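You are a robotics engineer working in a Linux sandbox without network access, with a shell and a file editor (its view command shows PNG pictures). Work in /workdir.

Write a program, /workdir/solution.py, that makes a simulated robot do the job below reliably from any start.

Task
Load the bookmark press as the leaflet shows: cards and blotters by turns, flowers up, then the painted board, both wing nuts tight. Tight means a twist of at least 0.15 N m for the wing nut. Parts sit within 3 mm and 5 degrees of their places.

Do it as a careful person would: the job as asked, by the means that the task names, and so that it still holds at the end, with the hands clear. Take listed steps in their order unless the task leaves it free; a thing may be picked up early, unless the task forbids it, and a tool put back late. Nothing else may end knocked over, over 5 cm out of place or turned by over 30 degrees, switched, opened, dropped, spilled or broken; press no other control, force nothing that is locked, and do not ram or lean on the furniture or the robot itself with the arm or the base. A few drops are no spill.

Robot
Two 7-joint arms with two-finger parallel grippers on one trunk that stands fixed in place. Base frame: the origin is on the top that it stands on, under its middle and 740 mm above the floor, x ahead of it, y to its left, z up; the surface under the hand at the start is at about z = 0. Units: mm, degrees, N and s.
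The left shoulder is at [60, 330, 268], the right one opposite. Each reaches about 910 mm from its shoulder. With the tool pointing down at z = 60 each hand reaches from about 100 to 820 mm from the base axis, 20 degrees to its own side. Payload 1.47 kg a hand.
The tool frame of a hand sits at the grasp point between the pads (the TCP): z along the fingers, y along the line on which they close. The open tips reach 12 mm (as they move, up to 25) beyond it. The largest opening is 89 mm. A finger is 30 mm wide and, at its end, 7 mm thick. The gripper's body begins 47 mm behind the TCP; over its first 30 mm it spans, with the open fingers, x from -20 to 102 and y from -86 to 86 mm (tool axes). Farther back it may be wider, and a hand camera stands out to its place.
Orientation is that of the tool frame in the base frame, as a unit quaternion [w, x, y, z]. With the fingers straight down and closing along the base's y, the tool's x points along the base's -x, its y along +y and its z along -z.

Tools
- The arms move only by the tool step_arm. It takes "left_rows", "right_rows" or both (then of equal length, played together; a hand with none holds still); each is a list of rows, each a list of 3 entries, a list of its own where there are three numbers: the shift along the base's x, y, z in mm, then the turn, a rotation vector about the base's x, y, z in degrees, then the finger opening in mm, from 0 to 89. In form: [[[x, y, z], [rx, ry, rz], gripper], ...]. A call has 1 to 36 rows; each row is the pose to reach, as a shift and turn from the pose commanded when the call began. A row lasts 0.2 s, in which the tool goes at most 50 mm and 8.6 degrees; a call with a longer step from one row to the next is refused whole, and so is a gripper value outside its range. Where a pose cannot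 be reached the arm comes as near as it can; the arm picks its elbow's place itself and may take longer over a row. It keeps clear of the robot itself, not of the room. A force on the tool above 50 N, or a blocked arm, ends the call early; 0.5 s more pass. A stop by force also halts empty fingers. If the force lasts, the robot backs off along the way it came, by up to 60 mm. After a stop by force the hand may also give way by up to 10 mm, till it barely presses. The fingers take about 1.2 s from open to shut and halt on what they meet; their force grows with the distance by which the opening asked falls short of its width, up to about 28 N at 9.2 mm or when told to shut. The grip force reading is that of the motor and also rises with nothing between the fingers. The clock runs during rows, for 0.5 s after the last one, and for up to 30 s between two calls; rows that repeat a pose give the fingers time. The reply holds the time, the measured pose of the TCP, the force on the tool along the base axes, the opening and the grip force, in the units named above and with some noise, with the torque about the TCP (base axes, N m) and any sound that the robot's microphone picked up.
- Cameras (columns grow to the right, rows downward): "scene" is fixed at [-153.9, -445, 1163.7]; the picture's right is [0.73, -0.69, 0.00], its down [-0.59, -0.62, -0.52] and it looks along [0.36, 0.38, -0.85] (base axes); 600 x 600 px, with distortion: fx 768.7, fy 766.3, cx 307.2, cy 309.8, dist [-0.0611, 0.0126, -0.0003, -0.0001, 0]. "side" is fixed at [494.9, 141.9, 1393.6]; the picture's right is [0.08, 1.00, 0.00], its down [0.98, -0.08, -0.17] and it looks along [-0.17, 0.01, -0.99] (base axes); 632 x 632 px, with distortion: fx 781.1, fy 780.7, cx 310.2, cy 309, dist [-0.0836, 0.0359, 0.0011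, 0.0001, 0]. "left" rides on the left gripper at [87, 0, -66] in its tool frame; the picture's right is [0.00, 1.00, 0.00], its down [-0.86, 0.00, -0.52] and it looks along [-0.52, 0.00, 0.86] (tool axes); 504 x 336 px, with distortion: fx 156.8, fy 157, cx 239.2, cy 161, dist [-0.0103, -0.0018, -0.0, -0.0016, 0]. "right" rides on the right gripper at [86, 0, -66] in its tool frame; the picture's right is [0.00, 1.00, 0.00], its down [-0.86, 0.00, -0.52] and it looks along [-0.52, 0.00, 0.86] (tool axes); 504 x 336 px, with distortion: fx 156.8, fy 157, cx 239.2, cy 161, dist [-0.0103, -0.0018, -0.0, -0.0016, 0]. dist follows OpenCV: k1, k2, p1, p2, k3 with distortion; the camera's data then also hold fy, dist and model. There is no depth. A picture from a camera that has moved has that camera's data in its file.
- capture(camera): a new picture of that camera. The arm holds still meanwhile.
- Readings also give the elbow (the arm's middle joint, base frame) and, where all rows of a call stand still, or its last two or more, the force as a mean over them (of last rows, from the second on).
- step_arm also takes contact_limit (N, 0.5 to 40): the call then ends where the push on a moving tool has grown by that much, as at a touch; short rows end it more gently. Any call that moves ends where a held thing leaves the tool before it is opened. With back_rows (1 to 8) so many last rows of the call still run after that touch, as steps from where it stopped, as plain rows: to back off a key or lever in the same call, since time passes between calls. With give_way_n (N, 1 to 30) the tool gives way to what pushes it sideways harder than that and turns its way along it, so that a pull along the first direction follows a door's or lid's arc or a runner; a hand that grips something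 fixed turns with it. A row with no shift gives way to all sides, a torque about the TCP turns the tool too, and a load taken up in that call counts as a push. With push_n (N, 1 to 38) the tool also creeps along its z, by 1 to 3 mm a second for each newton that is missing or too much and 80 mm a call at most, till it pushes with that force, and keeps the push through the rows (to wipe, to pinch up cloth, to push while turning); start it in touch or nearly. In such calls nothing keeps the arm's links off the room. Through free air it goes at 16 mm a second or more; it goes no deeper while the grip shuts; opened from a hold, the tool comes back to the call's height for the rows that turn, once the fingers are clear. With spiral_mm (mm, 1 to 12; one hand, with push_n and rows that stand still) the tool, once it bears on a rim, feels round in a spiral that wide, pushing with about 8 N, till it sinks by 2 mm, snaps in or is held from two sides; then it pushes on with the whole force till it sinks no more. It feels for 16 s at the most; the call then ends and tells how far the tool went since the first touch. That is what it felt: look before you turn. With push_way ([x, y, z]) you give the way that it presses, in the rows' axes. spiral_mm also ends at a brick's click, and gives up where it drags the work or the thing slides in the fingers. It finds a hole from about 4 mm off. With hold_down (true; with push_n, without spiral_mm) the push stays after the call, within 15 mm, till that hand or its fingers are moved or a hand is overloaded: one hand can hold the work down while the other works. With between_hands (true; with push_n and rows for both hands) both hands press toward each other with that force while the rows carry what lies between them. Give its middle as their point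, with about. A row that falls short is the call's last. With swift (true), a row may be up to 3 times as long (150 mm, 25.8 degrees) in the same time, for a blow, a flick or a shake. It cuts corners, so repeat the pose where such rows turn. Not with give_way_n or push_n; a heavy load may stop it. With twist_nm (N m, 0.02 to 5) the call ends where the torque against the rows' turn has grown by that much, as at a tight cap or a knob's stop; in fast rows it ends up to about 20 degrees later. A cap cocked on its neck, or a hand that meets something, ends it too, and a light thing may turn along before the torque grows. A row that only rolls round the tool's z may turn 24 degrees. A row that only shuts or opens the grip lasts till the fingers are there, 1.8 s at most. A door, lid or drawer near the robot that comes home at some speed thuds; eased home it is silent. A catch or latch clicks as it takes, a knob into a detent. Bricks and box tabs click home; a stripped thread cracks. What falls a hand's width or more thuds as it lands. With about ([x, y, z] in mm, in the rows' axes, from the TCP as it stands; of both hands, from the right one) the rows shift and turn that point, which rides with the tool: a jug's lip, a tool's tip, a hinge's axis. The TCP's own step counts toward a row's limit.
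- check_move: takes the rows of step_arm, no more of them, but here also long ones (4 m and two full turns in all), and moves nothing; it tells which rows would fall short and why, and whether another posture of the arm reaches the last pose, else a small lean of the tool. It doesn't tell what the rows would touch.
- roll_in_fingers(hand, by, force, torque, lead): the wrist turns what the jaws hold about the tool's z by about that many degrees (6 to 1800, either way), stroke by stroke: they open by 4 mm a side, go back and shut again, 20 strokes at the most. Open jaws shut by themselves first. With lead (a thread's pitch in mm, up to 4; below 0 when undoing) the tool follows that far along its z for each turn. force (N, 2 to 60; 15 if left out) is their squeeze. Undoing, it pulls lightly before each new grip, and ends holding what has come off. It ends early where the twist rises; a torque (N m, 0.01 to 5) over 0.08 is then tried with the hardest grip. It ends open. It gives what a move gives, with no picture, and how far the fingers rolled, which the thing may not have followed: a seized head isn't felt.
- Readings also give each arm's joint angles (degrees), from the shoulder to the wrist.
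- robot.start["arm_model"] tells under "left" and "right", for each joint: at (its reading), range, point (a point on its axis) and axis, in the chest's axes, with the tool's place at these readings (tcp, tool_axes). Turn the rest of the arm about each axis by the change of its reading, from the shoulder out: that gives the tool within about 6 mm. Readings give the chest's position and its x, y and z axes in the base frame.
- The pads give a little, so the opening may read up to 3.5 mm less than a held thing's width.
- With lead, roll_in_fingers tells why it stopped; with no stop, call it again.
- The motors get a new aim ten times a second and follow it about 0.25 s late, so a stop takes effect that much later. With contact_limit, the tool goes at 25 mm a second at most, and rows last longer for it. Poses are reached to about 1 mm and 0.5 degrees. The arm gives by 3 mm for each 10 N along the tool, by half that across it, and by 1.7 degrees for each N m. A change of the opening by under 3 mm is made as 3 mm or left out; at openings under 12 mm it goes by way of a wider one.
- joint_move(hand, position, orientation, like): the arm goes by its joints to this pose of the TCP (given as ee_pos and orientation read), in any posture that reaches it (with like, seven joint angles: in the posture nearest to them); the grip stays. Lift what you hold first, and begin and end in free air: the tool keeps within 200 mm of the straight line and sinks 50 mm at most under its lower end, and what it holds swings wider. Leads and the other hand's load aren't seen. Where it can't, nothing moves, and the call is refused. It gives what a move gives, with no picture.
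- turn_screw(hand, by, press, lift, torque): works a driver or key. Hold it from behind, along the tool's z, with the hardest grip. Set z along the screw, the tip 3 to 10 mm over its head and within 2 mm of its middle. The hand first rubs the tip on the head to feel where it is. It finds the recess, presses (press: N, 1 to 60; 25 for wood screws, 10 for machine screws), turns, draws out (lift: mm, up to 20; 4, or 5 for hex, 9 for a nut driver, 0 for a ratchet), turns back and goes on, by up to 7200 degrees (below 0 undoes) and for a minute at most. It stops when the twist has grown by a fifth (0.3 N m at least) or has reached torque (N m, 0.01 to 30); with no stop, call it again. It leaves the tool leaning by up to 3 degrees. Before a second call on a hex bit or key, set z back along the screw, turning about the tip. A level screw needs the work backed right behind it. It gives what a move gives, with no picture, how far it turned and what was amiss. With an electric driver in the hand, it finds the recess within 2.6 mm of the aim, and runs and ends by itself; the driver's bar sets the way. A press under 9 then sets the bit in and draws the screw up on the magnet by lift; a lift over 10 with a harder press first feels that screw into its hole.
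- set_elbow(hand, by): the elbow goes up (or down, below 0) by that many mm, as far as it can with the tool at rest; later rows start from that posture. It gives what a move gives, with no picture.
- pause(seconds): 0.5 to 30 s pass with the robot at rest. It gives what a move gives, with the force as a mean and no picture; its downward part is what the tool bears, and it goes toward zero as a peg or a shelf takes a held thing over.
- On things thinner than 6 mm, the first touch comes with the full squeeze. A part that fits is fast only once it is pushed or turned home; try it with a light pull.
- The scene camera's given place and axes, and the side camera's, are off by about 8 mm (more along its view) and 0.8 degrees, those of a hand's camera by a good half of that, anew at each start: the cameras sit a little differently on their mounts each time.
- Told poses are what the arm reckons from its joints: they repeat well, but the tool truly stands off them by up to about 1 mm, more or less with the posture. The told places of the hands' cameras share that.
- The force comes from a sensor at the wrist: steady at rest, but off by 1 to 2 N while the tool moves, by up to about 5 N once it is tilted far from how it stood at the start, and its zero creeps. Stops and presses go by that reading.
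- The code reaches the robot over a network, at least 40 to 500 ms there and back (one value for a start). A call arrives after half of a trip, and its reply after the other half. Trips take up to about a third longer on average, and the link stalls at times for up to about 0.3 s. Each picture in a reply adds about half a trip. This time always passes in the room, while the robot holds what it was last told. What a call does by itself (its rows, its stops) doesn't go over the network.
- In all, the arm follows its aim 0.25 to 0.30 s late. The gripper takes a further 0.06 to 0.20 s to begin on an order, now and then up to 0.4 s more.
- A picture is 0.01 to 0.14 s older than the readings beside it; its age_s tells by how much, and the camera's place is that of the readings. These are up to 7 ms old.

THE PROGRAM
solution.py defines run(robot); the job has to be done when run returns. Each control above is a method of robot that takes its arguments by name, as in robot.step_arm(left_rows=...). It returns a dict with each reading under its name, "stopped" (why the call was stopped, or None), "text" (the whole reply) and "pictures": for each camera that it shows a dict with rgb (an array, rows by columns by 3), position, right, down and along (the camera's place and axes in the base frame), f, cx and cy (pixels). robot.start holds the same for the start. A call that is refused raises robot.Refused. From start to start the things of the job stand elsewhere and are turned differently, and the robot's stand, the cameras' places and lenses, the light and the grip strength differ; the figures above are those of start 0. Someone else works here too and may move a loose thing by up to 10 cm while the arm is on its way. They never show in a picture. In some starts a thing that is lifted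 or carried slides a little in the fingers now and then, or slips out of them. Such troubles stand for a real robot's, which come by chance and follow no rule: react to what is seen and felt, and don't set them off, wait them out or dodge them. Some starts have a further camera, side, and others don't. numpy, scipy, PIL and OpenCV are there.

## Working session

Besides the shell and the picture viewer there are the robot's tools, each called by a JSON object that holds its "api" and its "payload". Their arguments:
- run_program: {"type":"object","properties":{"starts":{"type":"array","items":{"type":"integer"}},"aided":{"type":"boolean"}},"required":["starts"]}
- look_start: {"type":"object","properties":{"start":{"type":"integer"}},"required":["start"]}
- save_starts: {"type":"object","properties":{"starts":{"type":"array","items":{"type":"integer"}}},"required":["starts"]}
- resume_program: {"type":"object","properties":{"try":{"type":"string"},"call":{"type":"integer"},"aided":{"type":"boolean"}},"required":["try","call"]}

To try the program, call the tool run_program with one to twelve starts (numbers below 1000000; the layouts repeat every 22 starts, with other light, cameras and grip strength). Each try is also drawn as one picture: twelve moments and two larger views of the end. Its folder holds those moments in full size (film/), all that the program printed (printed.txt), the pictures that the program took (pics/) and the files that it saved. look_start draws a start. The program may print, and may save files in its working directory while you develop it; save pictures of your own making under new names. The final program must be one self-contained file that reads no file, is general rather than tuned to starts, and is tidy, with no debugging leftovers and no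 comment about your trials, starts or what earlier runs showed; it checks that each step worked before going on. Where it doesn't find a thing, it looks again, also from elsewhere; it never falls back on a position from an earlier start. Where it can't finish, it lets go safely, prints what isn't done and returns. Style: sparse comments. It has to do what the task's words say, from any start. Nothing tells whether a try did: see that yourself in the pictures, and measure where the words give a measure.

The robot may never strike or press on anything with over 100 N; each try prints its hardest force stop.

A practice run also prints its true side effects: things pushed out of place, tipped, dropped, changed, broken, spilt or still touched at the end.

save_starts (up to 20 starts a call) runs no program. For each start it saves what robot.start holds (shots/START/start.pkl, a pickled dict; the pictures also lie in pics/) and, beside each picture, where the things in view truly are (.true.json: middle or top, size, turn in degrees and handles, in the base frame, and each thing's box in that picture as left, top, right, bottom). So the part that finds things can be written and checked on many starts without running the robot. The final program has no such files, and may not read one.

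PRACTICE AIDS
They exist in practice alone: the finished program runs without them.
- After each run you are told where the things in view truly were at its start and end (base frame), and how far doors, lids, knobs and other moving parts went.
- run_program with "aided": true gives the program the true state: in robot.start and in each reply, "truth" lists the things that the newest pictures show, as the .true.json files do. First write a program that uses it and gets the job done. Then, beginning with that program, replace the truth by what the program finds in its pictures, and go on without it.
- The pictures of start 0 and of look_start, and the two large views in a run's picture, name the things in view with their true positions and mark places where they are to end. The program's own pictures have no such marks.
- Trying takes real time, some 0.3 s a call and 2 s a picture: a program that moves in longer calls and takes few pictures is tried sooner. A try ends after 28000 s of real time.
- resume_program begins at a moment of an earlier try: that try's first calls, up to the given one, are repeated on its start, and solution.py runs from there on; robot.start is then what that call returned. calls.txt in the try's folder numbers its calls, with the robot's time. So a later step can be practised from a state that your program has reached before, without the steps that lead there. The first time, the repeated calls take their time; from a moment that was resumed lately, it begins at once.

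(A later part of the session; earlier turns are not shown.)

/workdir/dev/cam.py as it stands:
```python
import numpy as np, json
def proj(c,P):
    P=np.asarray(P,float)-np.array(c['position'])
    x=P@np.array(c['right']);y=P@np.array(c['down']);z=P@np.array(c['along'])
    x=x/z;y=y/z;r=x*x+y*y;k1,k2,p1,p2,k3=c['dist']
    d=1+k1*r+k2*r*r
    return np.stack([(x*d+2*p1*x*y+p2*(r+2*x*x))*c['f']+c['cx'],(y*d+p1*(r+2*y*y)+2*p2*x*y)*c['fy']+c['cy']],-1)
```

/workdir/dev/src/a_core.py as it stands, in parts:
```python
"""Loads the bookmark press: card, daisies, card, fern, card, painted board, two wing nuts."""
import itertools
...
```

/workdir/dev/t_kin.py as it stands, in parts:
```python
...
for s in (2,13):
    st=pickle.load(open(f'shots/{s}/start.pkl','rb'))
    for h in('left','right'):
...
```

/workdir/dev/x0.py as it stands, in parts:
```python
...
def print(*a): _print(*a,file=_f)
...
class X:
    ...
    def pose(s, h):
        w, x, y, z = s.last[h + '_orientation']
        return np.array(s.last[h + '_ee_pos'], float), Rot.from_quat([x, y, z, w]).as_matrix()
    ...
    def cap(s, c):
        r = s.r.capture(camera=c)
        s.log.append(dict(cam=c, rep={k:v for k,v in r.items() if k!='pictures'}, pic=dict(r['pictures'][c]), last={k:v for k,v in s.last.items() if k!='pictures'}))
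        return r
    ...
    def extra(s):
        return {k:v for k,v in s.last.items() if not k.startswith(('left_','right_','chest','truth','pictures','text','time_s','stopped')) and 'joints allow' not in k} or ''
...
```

```bash
cd /workdir; cat > dev/t_view.py <<'E'
import pickle,sys,cv2
sys.path.insert(0,'dev')
from cam import *
tiles=[];nuts=[]
for s in (0,2,3,5,7,8,10,11,13,18,20,15):
    D=pickle.load(open(f'runs/013_start{s}/log.pkl','rb'))
    y,x=np.meshgrid(np.arange(900,-900,-2.),np.arange(800,-150,-2.))
    P=np.stack([x,y,x*0+10],-1); best=x*0-1; M=np.zeros(x.shape+(3,),np.uint8)
    for e in D['log']:
        c=e['pic']
        if e['tag']=='survey':
            q=proj(c,P).astype(np.float32); d=P-c['position']
            w=-d[...,2]/np.linalg.norm(d,axis=-1)
            ok=(q[...,0]>2)&(q[...,0]<501)&(q[...,1]>2)&(q[...,1]<180+np.maximum(0,abs(q[...,0]-240)-120)*.7)&(d@c['along']>0)&(w>best)&(w>.4)
            M[ok]=cv2.remap(c['rgb'],q[...,0],q[...,1],cv2.INTER_LINEAR)[ok]; best[ok]=w[ok]
        if e['tag'][0]=='wing nut' and e['tag'][1][2]>5:
            u,v=proj(c,e['tag'][1]).astype(int)
            im=cv2.copyMakeBorder(c['rgb'],300,300,300,300,0)[v+255:v+345,u+255:u+345]
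            if im.shape[:2]!=(90,90): im=np.zeros((90,90,3),np.uint8)
            im=cv2.resize(im,(200,200),interpolation=cv2.INTER_CUBIC); cv2.putText(im,str(s),(2,14),0,.5,(255,0,0)); nuts.append(im)
    tiles.append(M)
cv2.imwrite('dev/m0.png',np.vstack([np.hstack([tiles[i] for i in r]) for r in ((0,3),(9,10))])[...,::-1])
nuts+=[nuts[0]*0]*(-len(nuts)%9)
cv2.imwrite('dev/m1.png',np.vstack([np.hstack(nuts[i:i+9]) for i in range(0,len(nuts),9)])[...,::-1])
E
python3 dev/t_view.py
```

```text
(no output)
```

View /workdir/dev/m0.png

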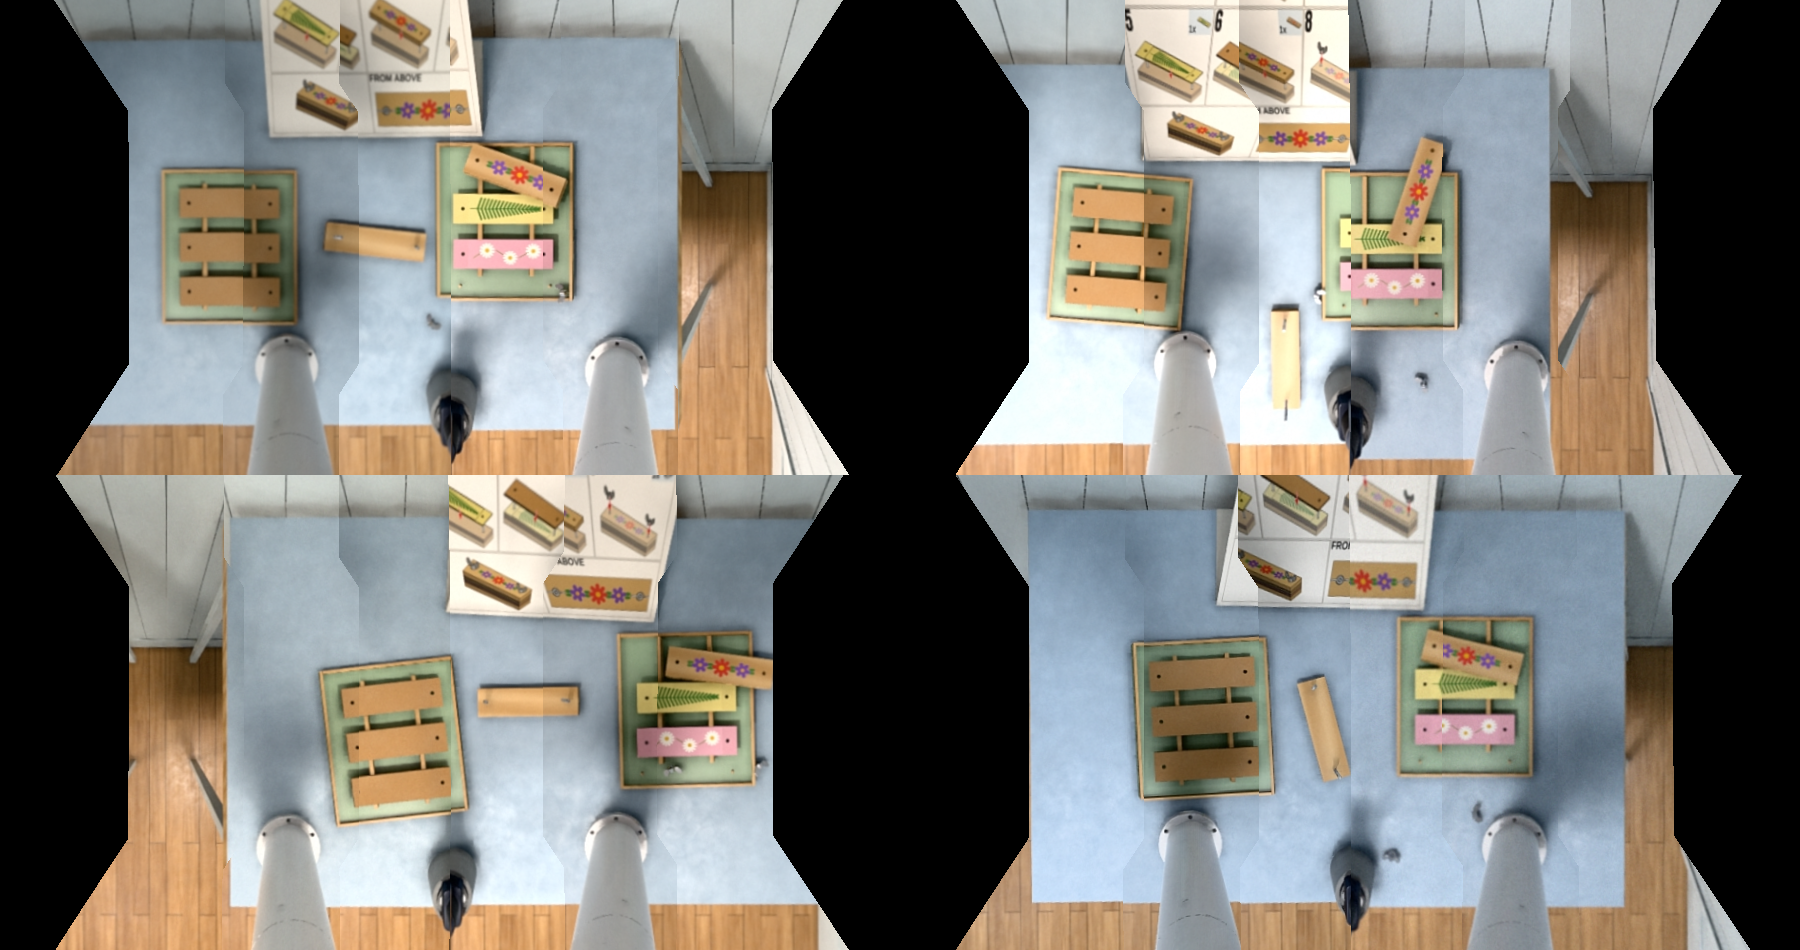

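View /workdir/dev/m1.png

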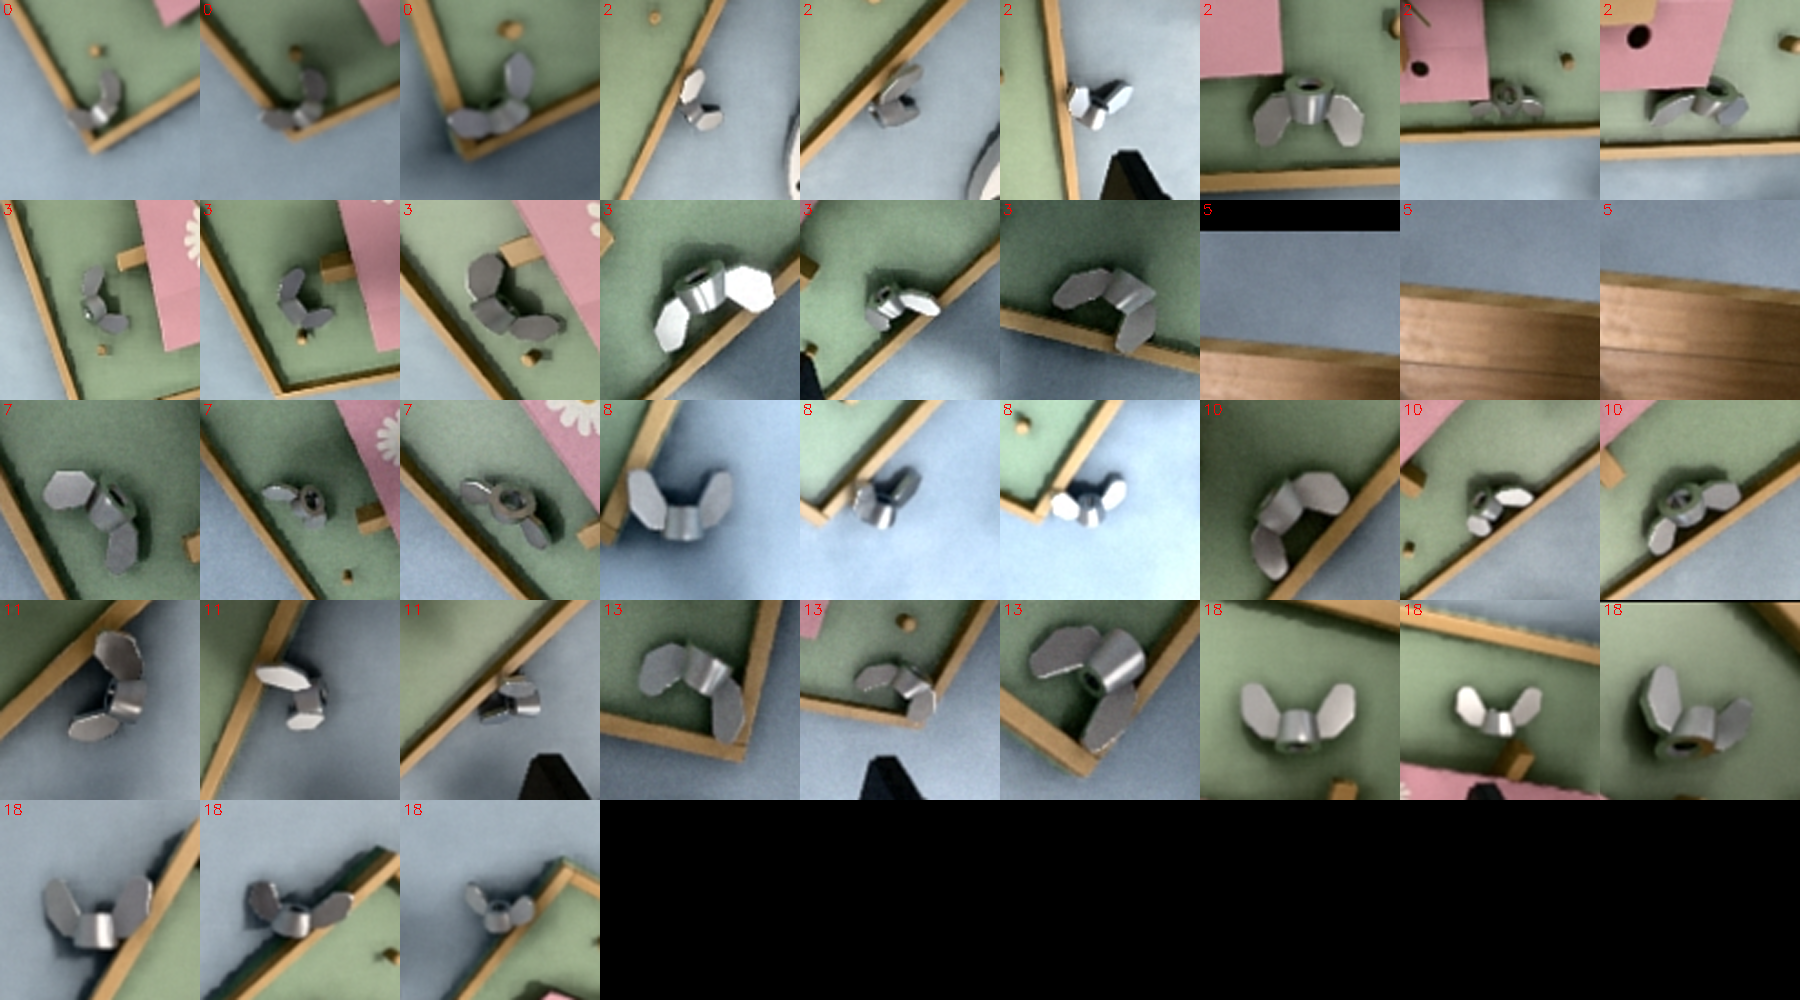

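```bash
cd /workdir; cat > dev/t_col.py <<'E'
import pickle,sys,cv2,glob,json
sys.path.insert(0,'dev')
from cam import *
img=np.full((900,1800,3),255,np.uint8)
col={'base':(0,140,255),'corr':(20,60,120),'dais':(200,100,255),'fern':(0,210,210),'pain':(0,0,255),'floor':(0,160,0),'table':(255,80,0),'leaf':(130,130,130),'nut':(0,0,0)}
def samples(c,T):
    o={}
    for t in T:
        a=np.radians(t['yaw']);ex=np.array([np.cos(a),np.sin(a),0]);ey=np.array([-ex[1],ex[0],0]);p=np.array(t['centre'])
        n=t['name'];L=[]
        if 'base' in n: k='base';p[2]=14;L=[(x,y) for x in(-55,0,55) for y in(-12,12)]; o.setdefault('table',[]).extend(p*[1,1,0]+ey*y for y in(-50,50))
        elif 'tray' in n: k='floor';p[2]=6;L=[(x,-125) for x in(-20,0,20)]
        elif 'leaf' in n: k='leaf';p[2]=25;L=[(x,-83) for x in(-170,-30)]
        elif 'nut' in n: continue
        else: k=n[:4];L=[(x,y) for x in(-76,76) for y in(-14,14)]
        o.setdefault(k,[]).extend(p+ex*x+ey*y for x,y in L)
    im=cv2.GaussianBlur(c['rgb'],(0,0),.8).astype(float)+4
    for k in o:
        P=np.array(o[k]);q=proj(c,P);d=P-c['position']
        ok=(q[:,0]>2)&(q[:,0]<500)&(q[:,1]>2)&(q[:,1]<175)&(d@c['along']>0)&(np.linalg.norm(d,axis=1)<480)
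        q=q[ok].round().astype(int); o[k]=im[q[:,1],q[:,0]]
    return o
groups=[]
for f in glob.glob('runs/013_*/log.pkl'):
    D=pickle.load(open(f,'rb'))
    for h in('left','right'): groups.append([samples(e['pic'],D['truth']) for e in D['log'] if e['cam']==h and e['tag'] in('survey','calib')])
for f in glob.glob('shots/*'):
    st=pickle.load(open(f+'/start.pkl','rb'))
    for h in('left','right'): groups.append([samples(st['pictures'][h],json.load(open(f+f'/pics/000_{h}.true.json'))['things'])])
ab=lambda v:np.log(v[:,[0,2]]/v[:,1:2])
for g in groups:
    tb=[o['table'] for o in g if 'table' in o and len(o['table'])]
    if not tb: continue
    m=np.median(ab(np.vstack(tb)),0)
    for o in g:
        for k,v in o.items():
            for off,sh in((0,0),(900,m-[-.12,.13])):
                for a,b in ab(v)-sh: cv2.circle(img,(int(off+350+a*600),int(250-b*600)),1,col[k],-1)
for off in(0,900):
    for t in np.arange(-1,1,.2):
        cv2.line(img,(int(off+350+t*600),0),(int(off+350+t*600),900),(220,220,220)) if t>-.55 else 0;cv2.line(img,(0,int(250-t*600)),(1800,int(250-t*600)),(220,220,220))
        if t>-.55: cv2.putText(img,'%.1f'%t,(int(off+350+t*600),12),0,.4,0)
        cv2.putText(img,'%.1f'%t,(off,int(250-t*600)),0,.4,0)
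cv2.imwrite('dev/m0.png',img)
E
python3 dev/t_col.py
```

```text
(no output)
```

View /workdir/dev/m0.png

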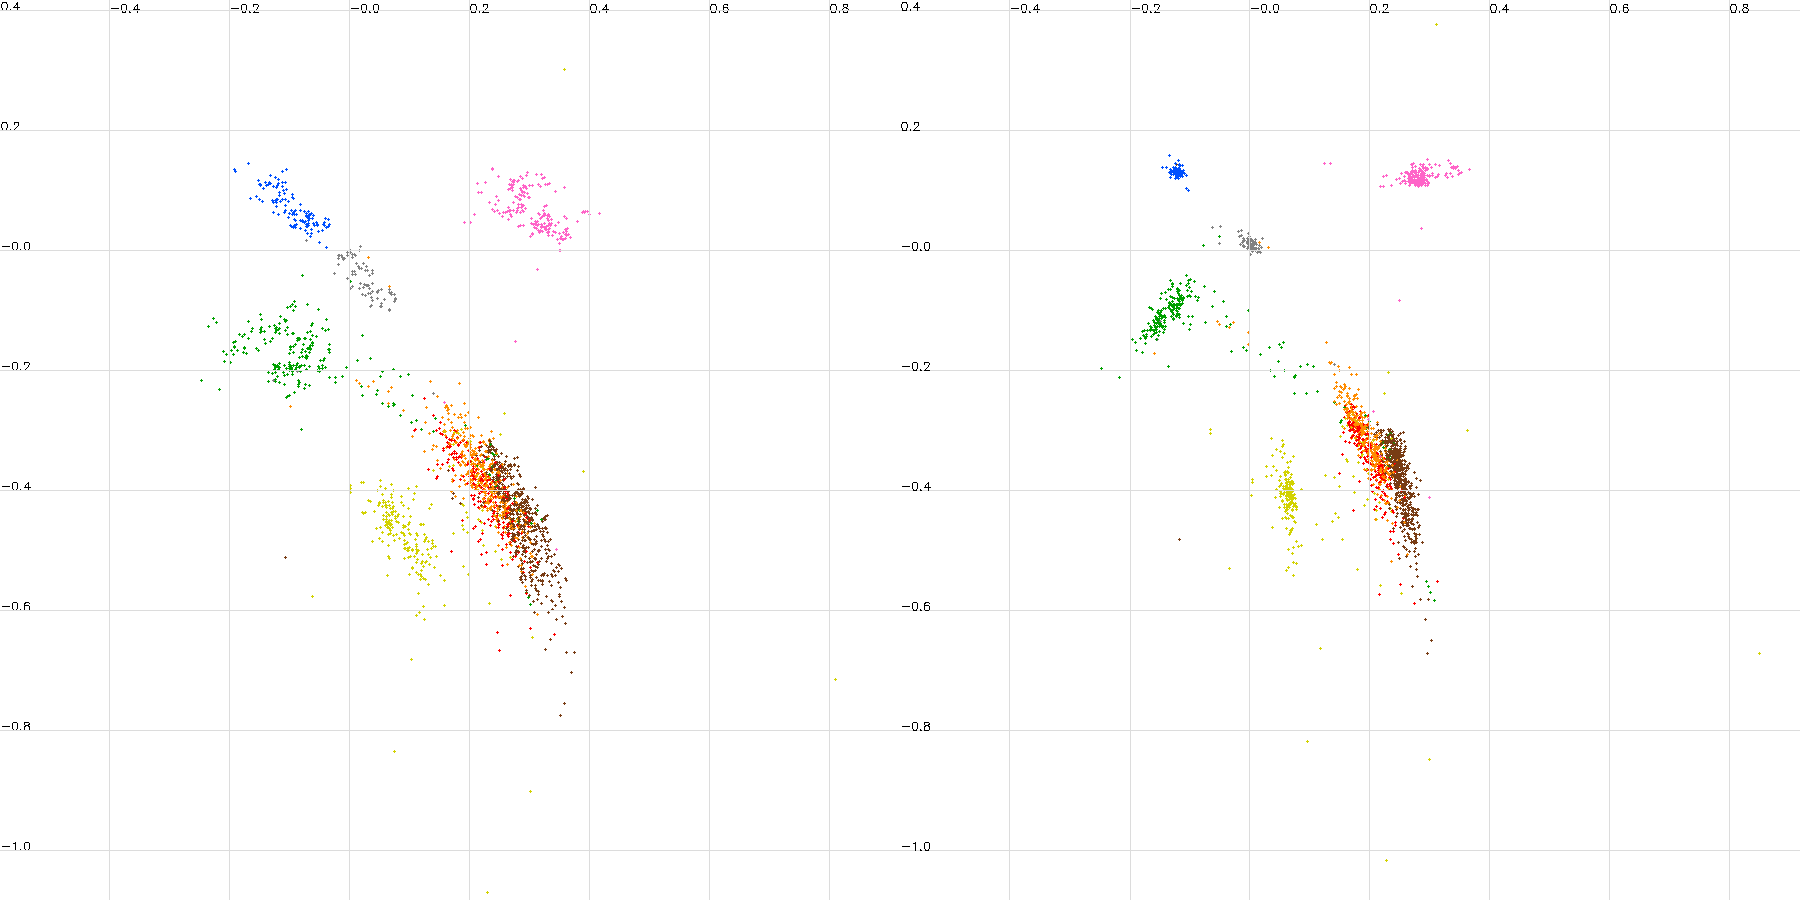

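```bash
cd /workdir; cat dev/x0.py > solution.py; cat >> solution.py <<'E'
def run(robot):
    x=X(robot); h='right'; x.g[h]=0; x.g['left']=70
    def st(rows,**k):
        t=time.time()
        r=x.last=robot.step_arm(right_rows=rows,**k)
        print(r['time_s'],round(time.time()-t,1),(r['stopped'] or '')[:60],x.extra(),r[h+'_ee_pos'],r[h+'_joint angles'][6],r[h+'_finger_gap'],r[h+'_ft_force'],r[h+'_moment'][2],*([] if not k else [(a['centre'],a['yaw']) for a in r['truth'] if 'nut' in a['name'] and a['centre'][2]>30 or 'board' in a['name']]))
        return r
    Z=[0,0,0]; p0=x.pose(h)[0]+[0,0,1]; lift=2.5
    for k in range(24):
        r=st([[Z,[0,0,-22.5*i],0] for i in range(0,9)],push_n=5,twist_nm=.06)
        if r['stopped']: break
        d=list(p0-[0,0,.5*(k+1)-lift]-x.pose(h)[0])
        r=st([[Z,Z,44]]+[[d,[0,0,22.5*i],44] for i in range(1,9)]+[[d,[0,0,180],0]])
        lift+=.7*(p0[2]-.5*(k+1)-x.pose(h)[0][2])
    x.cap(h)
    for k in range(9):
        r=st([[Z,[0,0,-4*i],0] for i in range(0,3)]+[[Z,[0,0,-8],0]]*2,push_n=25)
        if r[h+'_moment'][2]>.7: break
    x.cap(h)
    st([[[0,0,9],Z,44]]*3);x.cap(h)
E
```

```text
(no output)
```

{"api": "resume_program", "payload": {"try": "010_start1", "call": 145, "aided": true}}

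```text
start 1: the program crashed; ended at 240 s after 2 calls; force stops 0; side effects: press nut1 is still touched; picture: runs/014_start1/film.png
truly, at the start (base frame, mm): press base middle [350.0, 131.0, 25.0], turned -116.0 degrees; corrugated card middle [222.0, 461.0, 20.0], turned -102.0 degrees; daisy blotter middle [293.0, -130.0, 19.0], turned -90.0 degrees; corrugated card middle [306.0, 442.0, 20.0], turned -102.0 degrees; fern blotter middle [379.0, -130.0, 19.0], turned -90.0 degrees; corrugated card middle [390.0, 423.0, 20.0], turned -102.0 degrees; painted board middle [481.0, -165.0, 25.0], turned -34.0 degrees; wing nut middle [196.0, 147.0, 5.0], turned -19.0 degrees; wing nut middle [145.0, -154.0, 5.0], turned 147.0 degrees; blotter tray middle [355.0, -130.0, 9.0], turned -90.0 degrees; bookmark press leaflet middle [624.0, 148.0, 133.0], turned -90.0 degrees
truly, at the end (base frame, mm): press base middle [353.0, 134.0, 25.0], turned -117.0 degrees; corrugated card middle [353.0, 134.0, 16.0], turned -117.0 degrees; daisy blotter middle [353.0, 134.0, 19.0], turned -117.0 degrees; corrugated card middle [353.0, 134.0, 22.0], turned -117.0 degrees; fern blotter middle [353.0, 135.0, 25.0], turned -117.0 degrees; corrugated card middle [352.0, 134.0, 29.0], turned -117.0 degrees; painted board middle [352.0, 134.0, 37.0], turned -117.0 degrees; wing nut middle [315.0, 61.0, 58.0], turned 161.0 degrees; wing nut middle [145.0, -154.0, 5.0], turned 147.0 degrees; card tray middle [306.0, 442.0, 9.0], turned -102.0 degrees; blotter tray middle [355.0, -130.0, 9.0], turned -90.0 degrees; bookmark press leaflet middle [624.0, 148.0, 133.0], turned -90.0 degrees
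Traceback (most recent call last):
  File "solution.py", line 60, in run
    r=st([[Z,Z,44]]+[[d,[0,0,22.5*i],44] for i in range(1,9)]+[[d,[0,0,180],0]])
  File "solution.py", line 52, in st
    r=x.last=robot.step_arm(right_rows=rows,**k)
             ~~~~~~~~~~~~~~^^^^^^^^^^^^^^^^^^^^^
Refused: row 2 steps farther than a row can; nothing moved
```

```bash
cd /workdir; sed 's/\.0\b//g; s/, /,/g' runs/014_start1/out.txt | cut -c1-220
```

```text
239.5 15.8   [314.9,61.2,82.3] 66.2 3.3 [-1.5,-0.2,5.6] 0.03 ([352,134,37],-117) ([315,61,58],161)
```

```bash
cd /workdir && ls && ls dev dev/src runs | head -80 && cat solution.py
```

```text
dev
pics
runs
shots
solution.py
start0
dev:
cam.py
collect.py
lst.py
m0.png
m1.png
mont.py
src
t_col.py
t_kin.py
t_view.py
x0.py

dev/src:
a_core.py
b_kin.py

runs:
003_start1
005_start1
006_start1
007_start1
008_start1
009_start1
010_start1
011_start1
012_start1
013_start0
013_start10
013_start11
013_start13
013_start15
013_start18
013_start2
013_start20
013_start3
013_start5
013_start7
013_start8
014_start1
import time, pickle
import numpy as np
from scipy.spatial.transform import Rotation as Rot

_f=open('out.txt','w',buffering=1)
_print=print
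def print(*a): _print(*a,file=_f)
def down(yaw=0., pitch=0.):
    # yaw 0: camera toward the robot; pitch>0 lifts the camera
    return Rot.from_euler('z', yaw, degrees=True).as_matrix() @ np.diag([-1., 1, -1]) @ Rot.from_euler('y', pitch, degrees=True).as_matrix()

class X:
    def __init__(s, robot):
        s.r = robot; s.last = robot.start; s.log=[]
        s.cmd = {h: s.pose(h) for h in ('left', 'right')}
        s.g = {h: min(89,s.last[h+'_finger_gap']) for h in ('left','right')}
    def pose(s, h):
        w, x, y, z = s.last[h + '_orientation']
        return np.array(s.last[h + '_ee_pos'], float), Rot.from_quat([x, y, z, w]).as_matrix()
    def go(s, h, p=None, R=None, g=None, v=45., w=8., hold=0, **kw):
        p0, R0 = s.cmd[h]
        p = p0 if p is None else np.array(p, float); R = R0 if R is None else R
        if g is not None: s.g[h] = g
        rv = Rot.from_matrix(R @ R0.T).as_rotvec(degrees=True)
        n = min(36-hold,int(max(1, np.ceil(np.linalg.norm(p - p0) / v), np.ceil(np.linalg.norm(rv) / w))))
        rows = [[list((p - p0) * k / n), list(rv * k / n), s.g[h]] for k in range(1, n + 1)]
        rows += [rows[-1]] * hold
        t=time.time()
        s.last = s.r.step_arm(**{h + '_rows': rows}, **kw)
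        s.cmd[h] = (p, R)
        pm,Rm=s.pose(h)
        if s.last['stopped'] or np.linalg.norm(pm-p)>3 or Rot.from_matrix(Rm@R.T).magnitude()>.03: s.cmd[h]=(pm,Rm)
        print(h,'go',p.round(1),'err',(pm-p).round(1),Rot.from_matrix(Rm@R.T).as_rotvec(degrees=True).round(1),'F',s.last[h+'_ft_force'],'M',s.last[h+'_moment'],'gap',s.last[h+'_finger_gap'],s.last[h+'_grip_force'],'t',s.last['time_s'],(s.last['stopped'] or '')[:90], s.extra())
        return s.last
    def cap(s, c):
        r = s.r.capture(camera=c)
        s.log.append(dict(cam=c, rep={k:v for k,v in r.items() if k!='pictures'}, pic=dict(r['pictures'][c]), last={k:v for k,v in s.last.items() if k!='pictures'}))
        return r
    def save(s):
        pickle.dump(s.log, open('log.pkl','wb'))
    def extra(s):
        return {k:v for k,v in s.last.items() if not k.startswith(('left_','right_','chest','truth','pictures','text','time_s','stopped')) and 'joints allow' not in k} or ''
    def truth(s,name,near=None):
        t=[t for t in s.last['truth'] if name in t['name']]
        if near is not None: t.sort(key=lambda t:np.linalg.norm(np.array(t['centre'][:2])-near[:2]))
        print('   TRUTH',[(a['name'],a['centre'],a['yaw'],a['tilt'],a['foot_top_z']) for a in t[:1 if near is not None else 9]])
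        return t[0] if t else None
def run(robot):
    x=X(robot); h='right'; x.g[h]=0; x.g['left']=70
    def st(rows,**k):
        t=time.time()
        r=x.last=robot.step_arm(right_rows=rows,**k)
        print(r['time_s'],round(time.time()-t,1),(r['stopped'] or '')[:60],x.extra(),r[h+'_ee_pos'],r[h+'_joint angles'][6],r[h+'_finger_gap'],r[h+'_ft_force'],r[h+'_moment'][2],*([] if not k else [(a['centre'],a['yaw']) for a in r['truth'] if 'nut' in a['name'] and a['centre'][2]>30 or 'board' in a['name']]))
        return r
    Z=[0,0,0]; p0=x.pose(h)[0]+[0,0,1]; lift=2.5
    for k in range(24):
        r=st([[Z,[0,0,-22.5*i],0] for i in range(0,9)],push_n=5,twist_nm=.06)
        if r['stopped']: break
        d=list(p0-[0,0,.5*(k+1)-lift]-x.pose(h)[0])
        r=st([[Z,Z,44]]+[[d,[0,0,22.5*i],44] for i in range(1,9)]+[[d,[0,0,180],0]])
        lift+=.7*(p0[2]-.5*(k+1)-x.pose(h)[0][2])
    x.cap(h)
    for k in range(9):
        r=st([[Z,[0,0,-4*i],0] for i in range(0,3)]+[[Z,[0,0,-8],0]]*2,push_n=25)
        if r[h+'_moment'][2]>.7: break
    x.cap(h)
    st([[[0,0,9],Z,44]]*3);x.cap(h)
```

```bash
cd /workdir && cat dev/src/a_core.py dev/src/b_kin.py dev/mont.py dev/cam.py dev/lst.py; nproc; free -g
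```

```text
"""Loads the bookmark press: card, daisies, card, fern, card, painted board, two wing nuts."""
import itertools

import cv2
import numpy as np
from scipy import ndimage, optimize
from scipy.spatial.transform import Rotation

HALF_LENGTH, HALF_WIDTH = 100.0, 28.0
HOLE_X, HOLE_RADIUS = 82.0, 3.9
THICKNESS = {"base": 14.0, "card": 4.0, "daisy": 2.5, "fern": 2.5, "board": 10.0}
ORDER = ("card", "daisy", "card", "fern", "card", "board")
BOLT_TOP, BOLT_RADIUS = 51.0, 3.0
RAIL_TOP, TRAY_FLOOR = 18.0, 6.0
PAD_HALF = 15.5
UP = np.array([0.0, 0.0, 1.0])
DOWNWARD = np.diag([-1.0, 1.0, -1.0])


class Trouble(Exception):
    """A step did not work out."""


# ---------------------------------------------------------------- geometry

def wrap(angle, period=360.0):
    return (angle + period / 2) % period - period / 2


def unit(v):
    return v / np.maximum(np.linalg.norm(v, axis=-1, keepdims=True), 1e-9)


def heading(angle):
    a = np.radians(angle)
    return np.stack([np.cos(a), np.sin(a), np.zeros_like(a)], -1)


def bearing(v):
    return np.degrees(np.arctan2(v[..., 1], v[..., 0]))


def turn(vector):
    return Rotation.from_rotvec(vector, degrees=True).as_matrix()


def grid(*axes):
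    return np.stack(np.meshgrid(*axes, indexing="ij"), -1).reshape(-1, len(axes)).astype(float)


def tool_axes(pose):
    """A hand pose is x, y, z, yaw, pitch, roll; a positive pitch lifts the camera."""
    angles = np.asarray(pose, float)[..., 3:] * [1, 1, -1]
    flat = Rotation.from_euler("ZYX", angles.reshape(-1, 3), degrees=True).as_matrix()
    return flat.reshape(angles.shape[:-1] + (3, 3)) @ DOWNWARD


def hand_pose(position, axes):
    angles = Rotation.from_matrix(axes @ DOWNWARD).as_euler("ZYX", degrees=True)
    return np.concatenate([position, angles * [1, 1, -1]], -1)


def raised(pose, by):
    return np.asarray(pose, float) + [0, 0, by, 0, 0, 0]


def tip_reach(gap):
    """How far the finger tips stand beyond the TCP."""
    return float(np.interp(gap, [0, 14, 25, 36, 46, 56, 70, 80, 89],
                           [24.3, 25.1, 25.1, 24.5, 23.4, 21.8, 18.7, 15.7, 12.3]))


class Linkage:
    """Kinematics of one arm, for many joint sets at once."""

    def __init__(self, model, chest):
        self.at = np.array(model["at"], float)
        self.low, self.high = np.array(model["range"], float).T
        self.axis = unit(np.array(model["axis"], float))
        self.point = np.array(list(model["point"]) + [model["tcp"]], float) + chest
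        self.tool = np.array(model["tool_axes"], float).T
        self.shoulder = self.point[0]
        self.cross = np.array([np.cross(np.eye(3), a) for a in self.axis])

    def forward(self, joints):
        """Joint places and the TCP, joint axes, tool axes."""
        angle = np.radians(joints - self.at)[:, :, None, None]
        own = np.eye(3) + np.sin(angle) * self.cross + (1 - np.cos(angle)) * (self.cross @ self.cross)
        frame = np.eye(3)
        places, axes = [np.tile(self.shoulder, (len(joints), 1))], []
        for k in range(7):
            frame = frame @ own[:, k]
            axes.append(frame @ self.axis[k])
            places.append(places[-1] + frame @ (self.point[k + 1] - self.point[k]))
        return np.stack(places, 1), np.stack(axes, 1), frame @ self.tool

    def follow(self, joints, poses, rounds):
        """Moves the joints by the least amount to the poses; also tells which arrived."""
        goal = tool_axes(poses)
        for _ in range(rounds):
            places, axes, tool = self.forward(joints)
            spin = Rotation.from_matrix(goal @ tool.transpose(0, 2, 1)).as_rotvec()
            error = np.hstack([(poses[:, :3] - places[:, 7]) / 300, spin])
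            jacobian = np.concatenate([np.cross(axes, places[:, 7:] - places[:, :7]) / 300, axes], 2)
            normal = jacobian.transpose(0, 2, 1) @ jacobian + 1e-3 * np.eye(6)
            step = np.degrees(jacobian @ np.linalg.solve(normal, error[:, :, None]))[:, :, 0]
            joints = joints + step / np.maximum(1, np.abs(step).max(1, keepdims=True) / 25)
        return joints, np.linalg.norm(error, axis=1) < 0.02

    def slack(self, joints):
        return np.minimum(joints - self.low, self.high - joints)
import sys
from PIL import Image, ImageDraw
# usage: mont.py out cols scale [crop l,t,r,b|-] files...
out,cols,sc,crop=sys.argv[1],int(sys.argv[2]),float(sys.argv[3]),sys.argv[4]
ims=[]
for f in sys.argv[5:]:
    c=crop
    if '@' in f: f,c=f.split('@')
    im=Image.open(f).convert('RGB')
    if c!='-': im=im.crop(tuple(int(v) for v in c.split(',')))
    im=im.resize((int(im.width*sc),int(im.height*sc)),Image.BICUBIC)
    ImageDraw.Draw(im).text((2,2),f.split('/')[-1][:-4],fill=(255,0,0))
    ims.append(im)
w=max(i.width for i in ims);h=max(i.height for i in ims)
W=Image.new('RGB',(w*cols,h*((len(ims)+cols-1)//cols)))
for k,i in enumerate(ims): W.paste(i,((k%cols)*w,(k//cols)*h))
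W.save(out)
import numpy as np, json
def proj(c,P):
    P=np.asarray(P,float)-np.array(c['position'])
    x=P@np.array(c['right']);y=P@np.array(c['down']);z=P@np.array(c['along'])
    x=x/z;y=y/z;r=x*x+y*y;k1,k2,p1,p2,k3=c['dist']
    d=1+k1*r+k2*r*r
    return np.stack([(x*d+2*p1*x*y+p2*(r+2*x*x))*c['f']+c['cx'],(y*d+p1*(r+2*y*y)+2*p2*x*y)*c['fy']+c['cy']],-1)
import json,glob,pickle,sys
for s in ([int(a) for a in sys.argv[1:]] or range(22)):
    th={}
    for f in sorted(glob.glob(f'shots/{s}/pics/*.true.json')):
        for t in json.load(open(f))['things']:
            th[(t['name'],tuple(t['centre']))]=t
    st=pickle.load(open(f'shots/{s}/start.pkl','rb'))
    print('==',s,list(st['pictures']),st['left_ee_pos'],st['right_ee_pos'],st['chest position'],st['arm_model']['left']['point'][0],st['pictures']['scene']['position'])
    for k in sorted(th):
        t=th[k]; print('  ',t['name'][:12].ljust(12),[int(x) for x in t['centre']],[int(x) for x in t['size']],int(t['yaw']),t['tilt'],[int(x) for x in t['foot_top_z']],{a:b for a,b in t.items() if a not in('name','centre','size','yaw','tilt','foot_top_z','box')} or '')
2
               total        used        free      shared  buff/cache   available
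Mem:               3           0           3           0           0           3
Swap:              0           0           0
```

```bash
cd /workdir && sed -i 's/r=st(\[\[Z,Z,44\]\]+\[\[d,\[0,0,22.5\*i\],44\] for i in range(1,9)\]/r=st([[Z,Z,44]]+[[d,[0,0,22.5*i],44] for i in range(0,9)]/' solution.py && grep -n "Z,Z,44" solution.py
```

```text
60:        r=st([[Z,Z,44]]+[[d,[0,0,22.5*i],44] for i in range(0,9)]+[[d,[0,0,180],0]])
```

{"api": "resume_program", "payload": {"try": "010_start1", "call": 145, "aided": true}}

```text
start 1: the program ran to its end; ended at 354 s after 36 calls; force stops 0; side effects: none; picture: runs/015_start1/film.png
truly, at the start (base frame, mm): press base middle [350.0, 131.0, 25.0], turned -116.0 degrees; corrugated card middle [222.0, 461.0, 20.0], turned -102.0 degrees; daisy blotter middle [293.0, -130.0, 19.0], turned -90.0 degrees; corrugated card middle [306.0, 442.0, 20.0], turned -102.0 degrees; fern blotter middle [379.0, -130.0, 19.0], turned -90.0 degrees; corrugated card middle [390.0, 423.0, 20.0], turned -102.0 degrees; painted board middle [481.0, -165.0, 25.0], turned -34.0 degrees; wing nut middle [196.0, 147.0, 5.0], turned -19.0 degrees; wing nut middle [145.0, -154.0, 5.0], turned 147.0 degrees; blotter tray middle [355.0, -130.0, 9.0], turned -90.0 degrees; bookmark press leaflet middle [624.0, 148.0, 133.0], turned -90.0 degrees
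truly, at the end (base frame, mm): press base middle [389.0, 114.0, 25.0], turned -143.0 degrees; corrugated card middle [389.0, 113.0, 16.0], turned -143.0 degrees; daisy blotter middle [389.0, 113.0, 19.0], turned -143.0 degrees; corrugated card middle [389.0, 113.0, 22.0], turned -143.0 degrees; fern blotter middle [389.0, 114.0, 26.0], turned -143.0 degrees; corrugated card middle [388.0, 113.0, 29.0], turned -143.0 degrees; painted board middle [388.0, 113.0, 37.0], turned -143.0 degrees; wing nut middle [323.0, 64.0, 52.0], turned -77.0 degrees; card tray middle [306.0, 442.0, 9.0], turned -102.0 degrees; blotter tray middle [355.0, -130.0, 9.0], turned -90.0 degrees; bookmark press leaflet middle [624.0, 148.0, 133.0], turned -90.0 degrees
```

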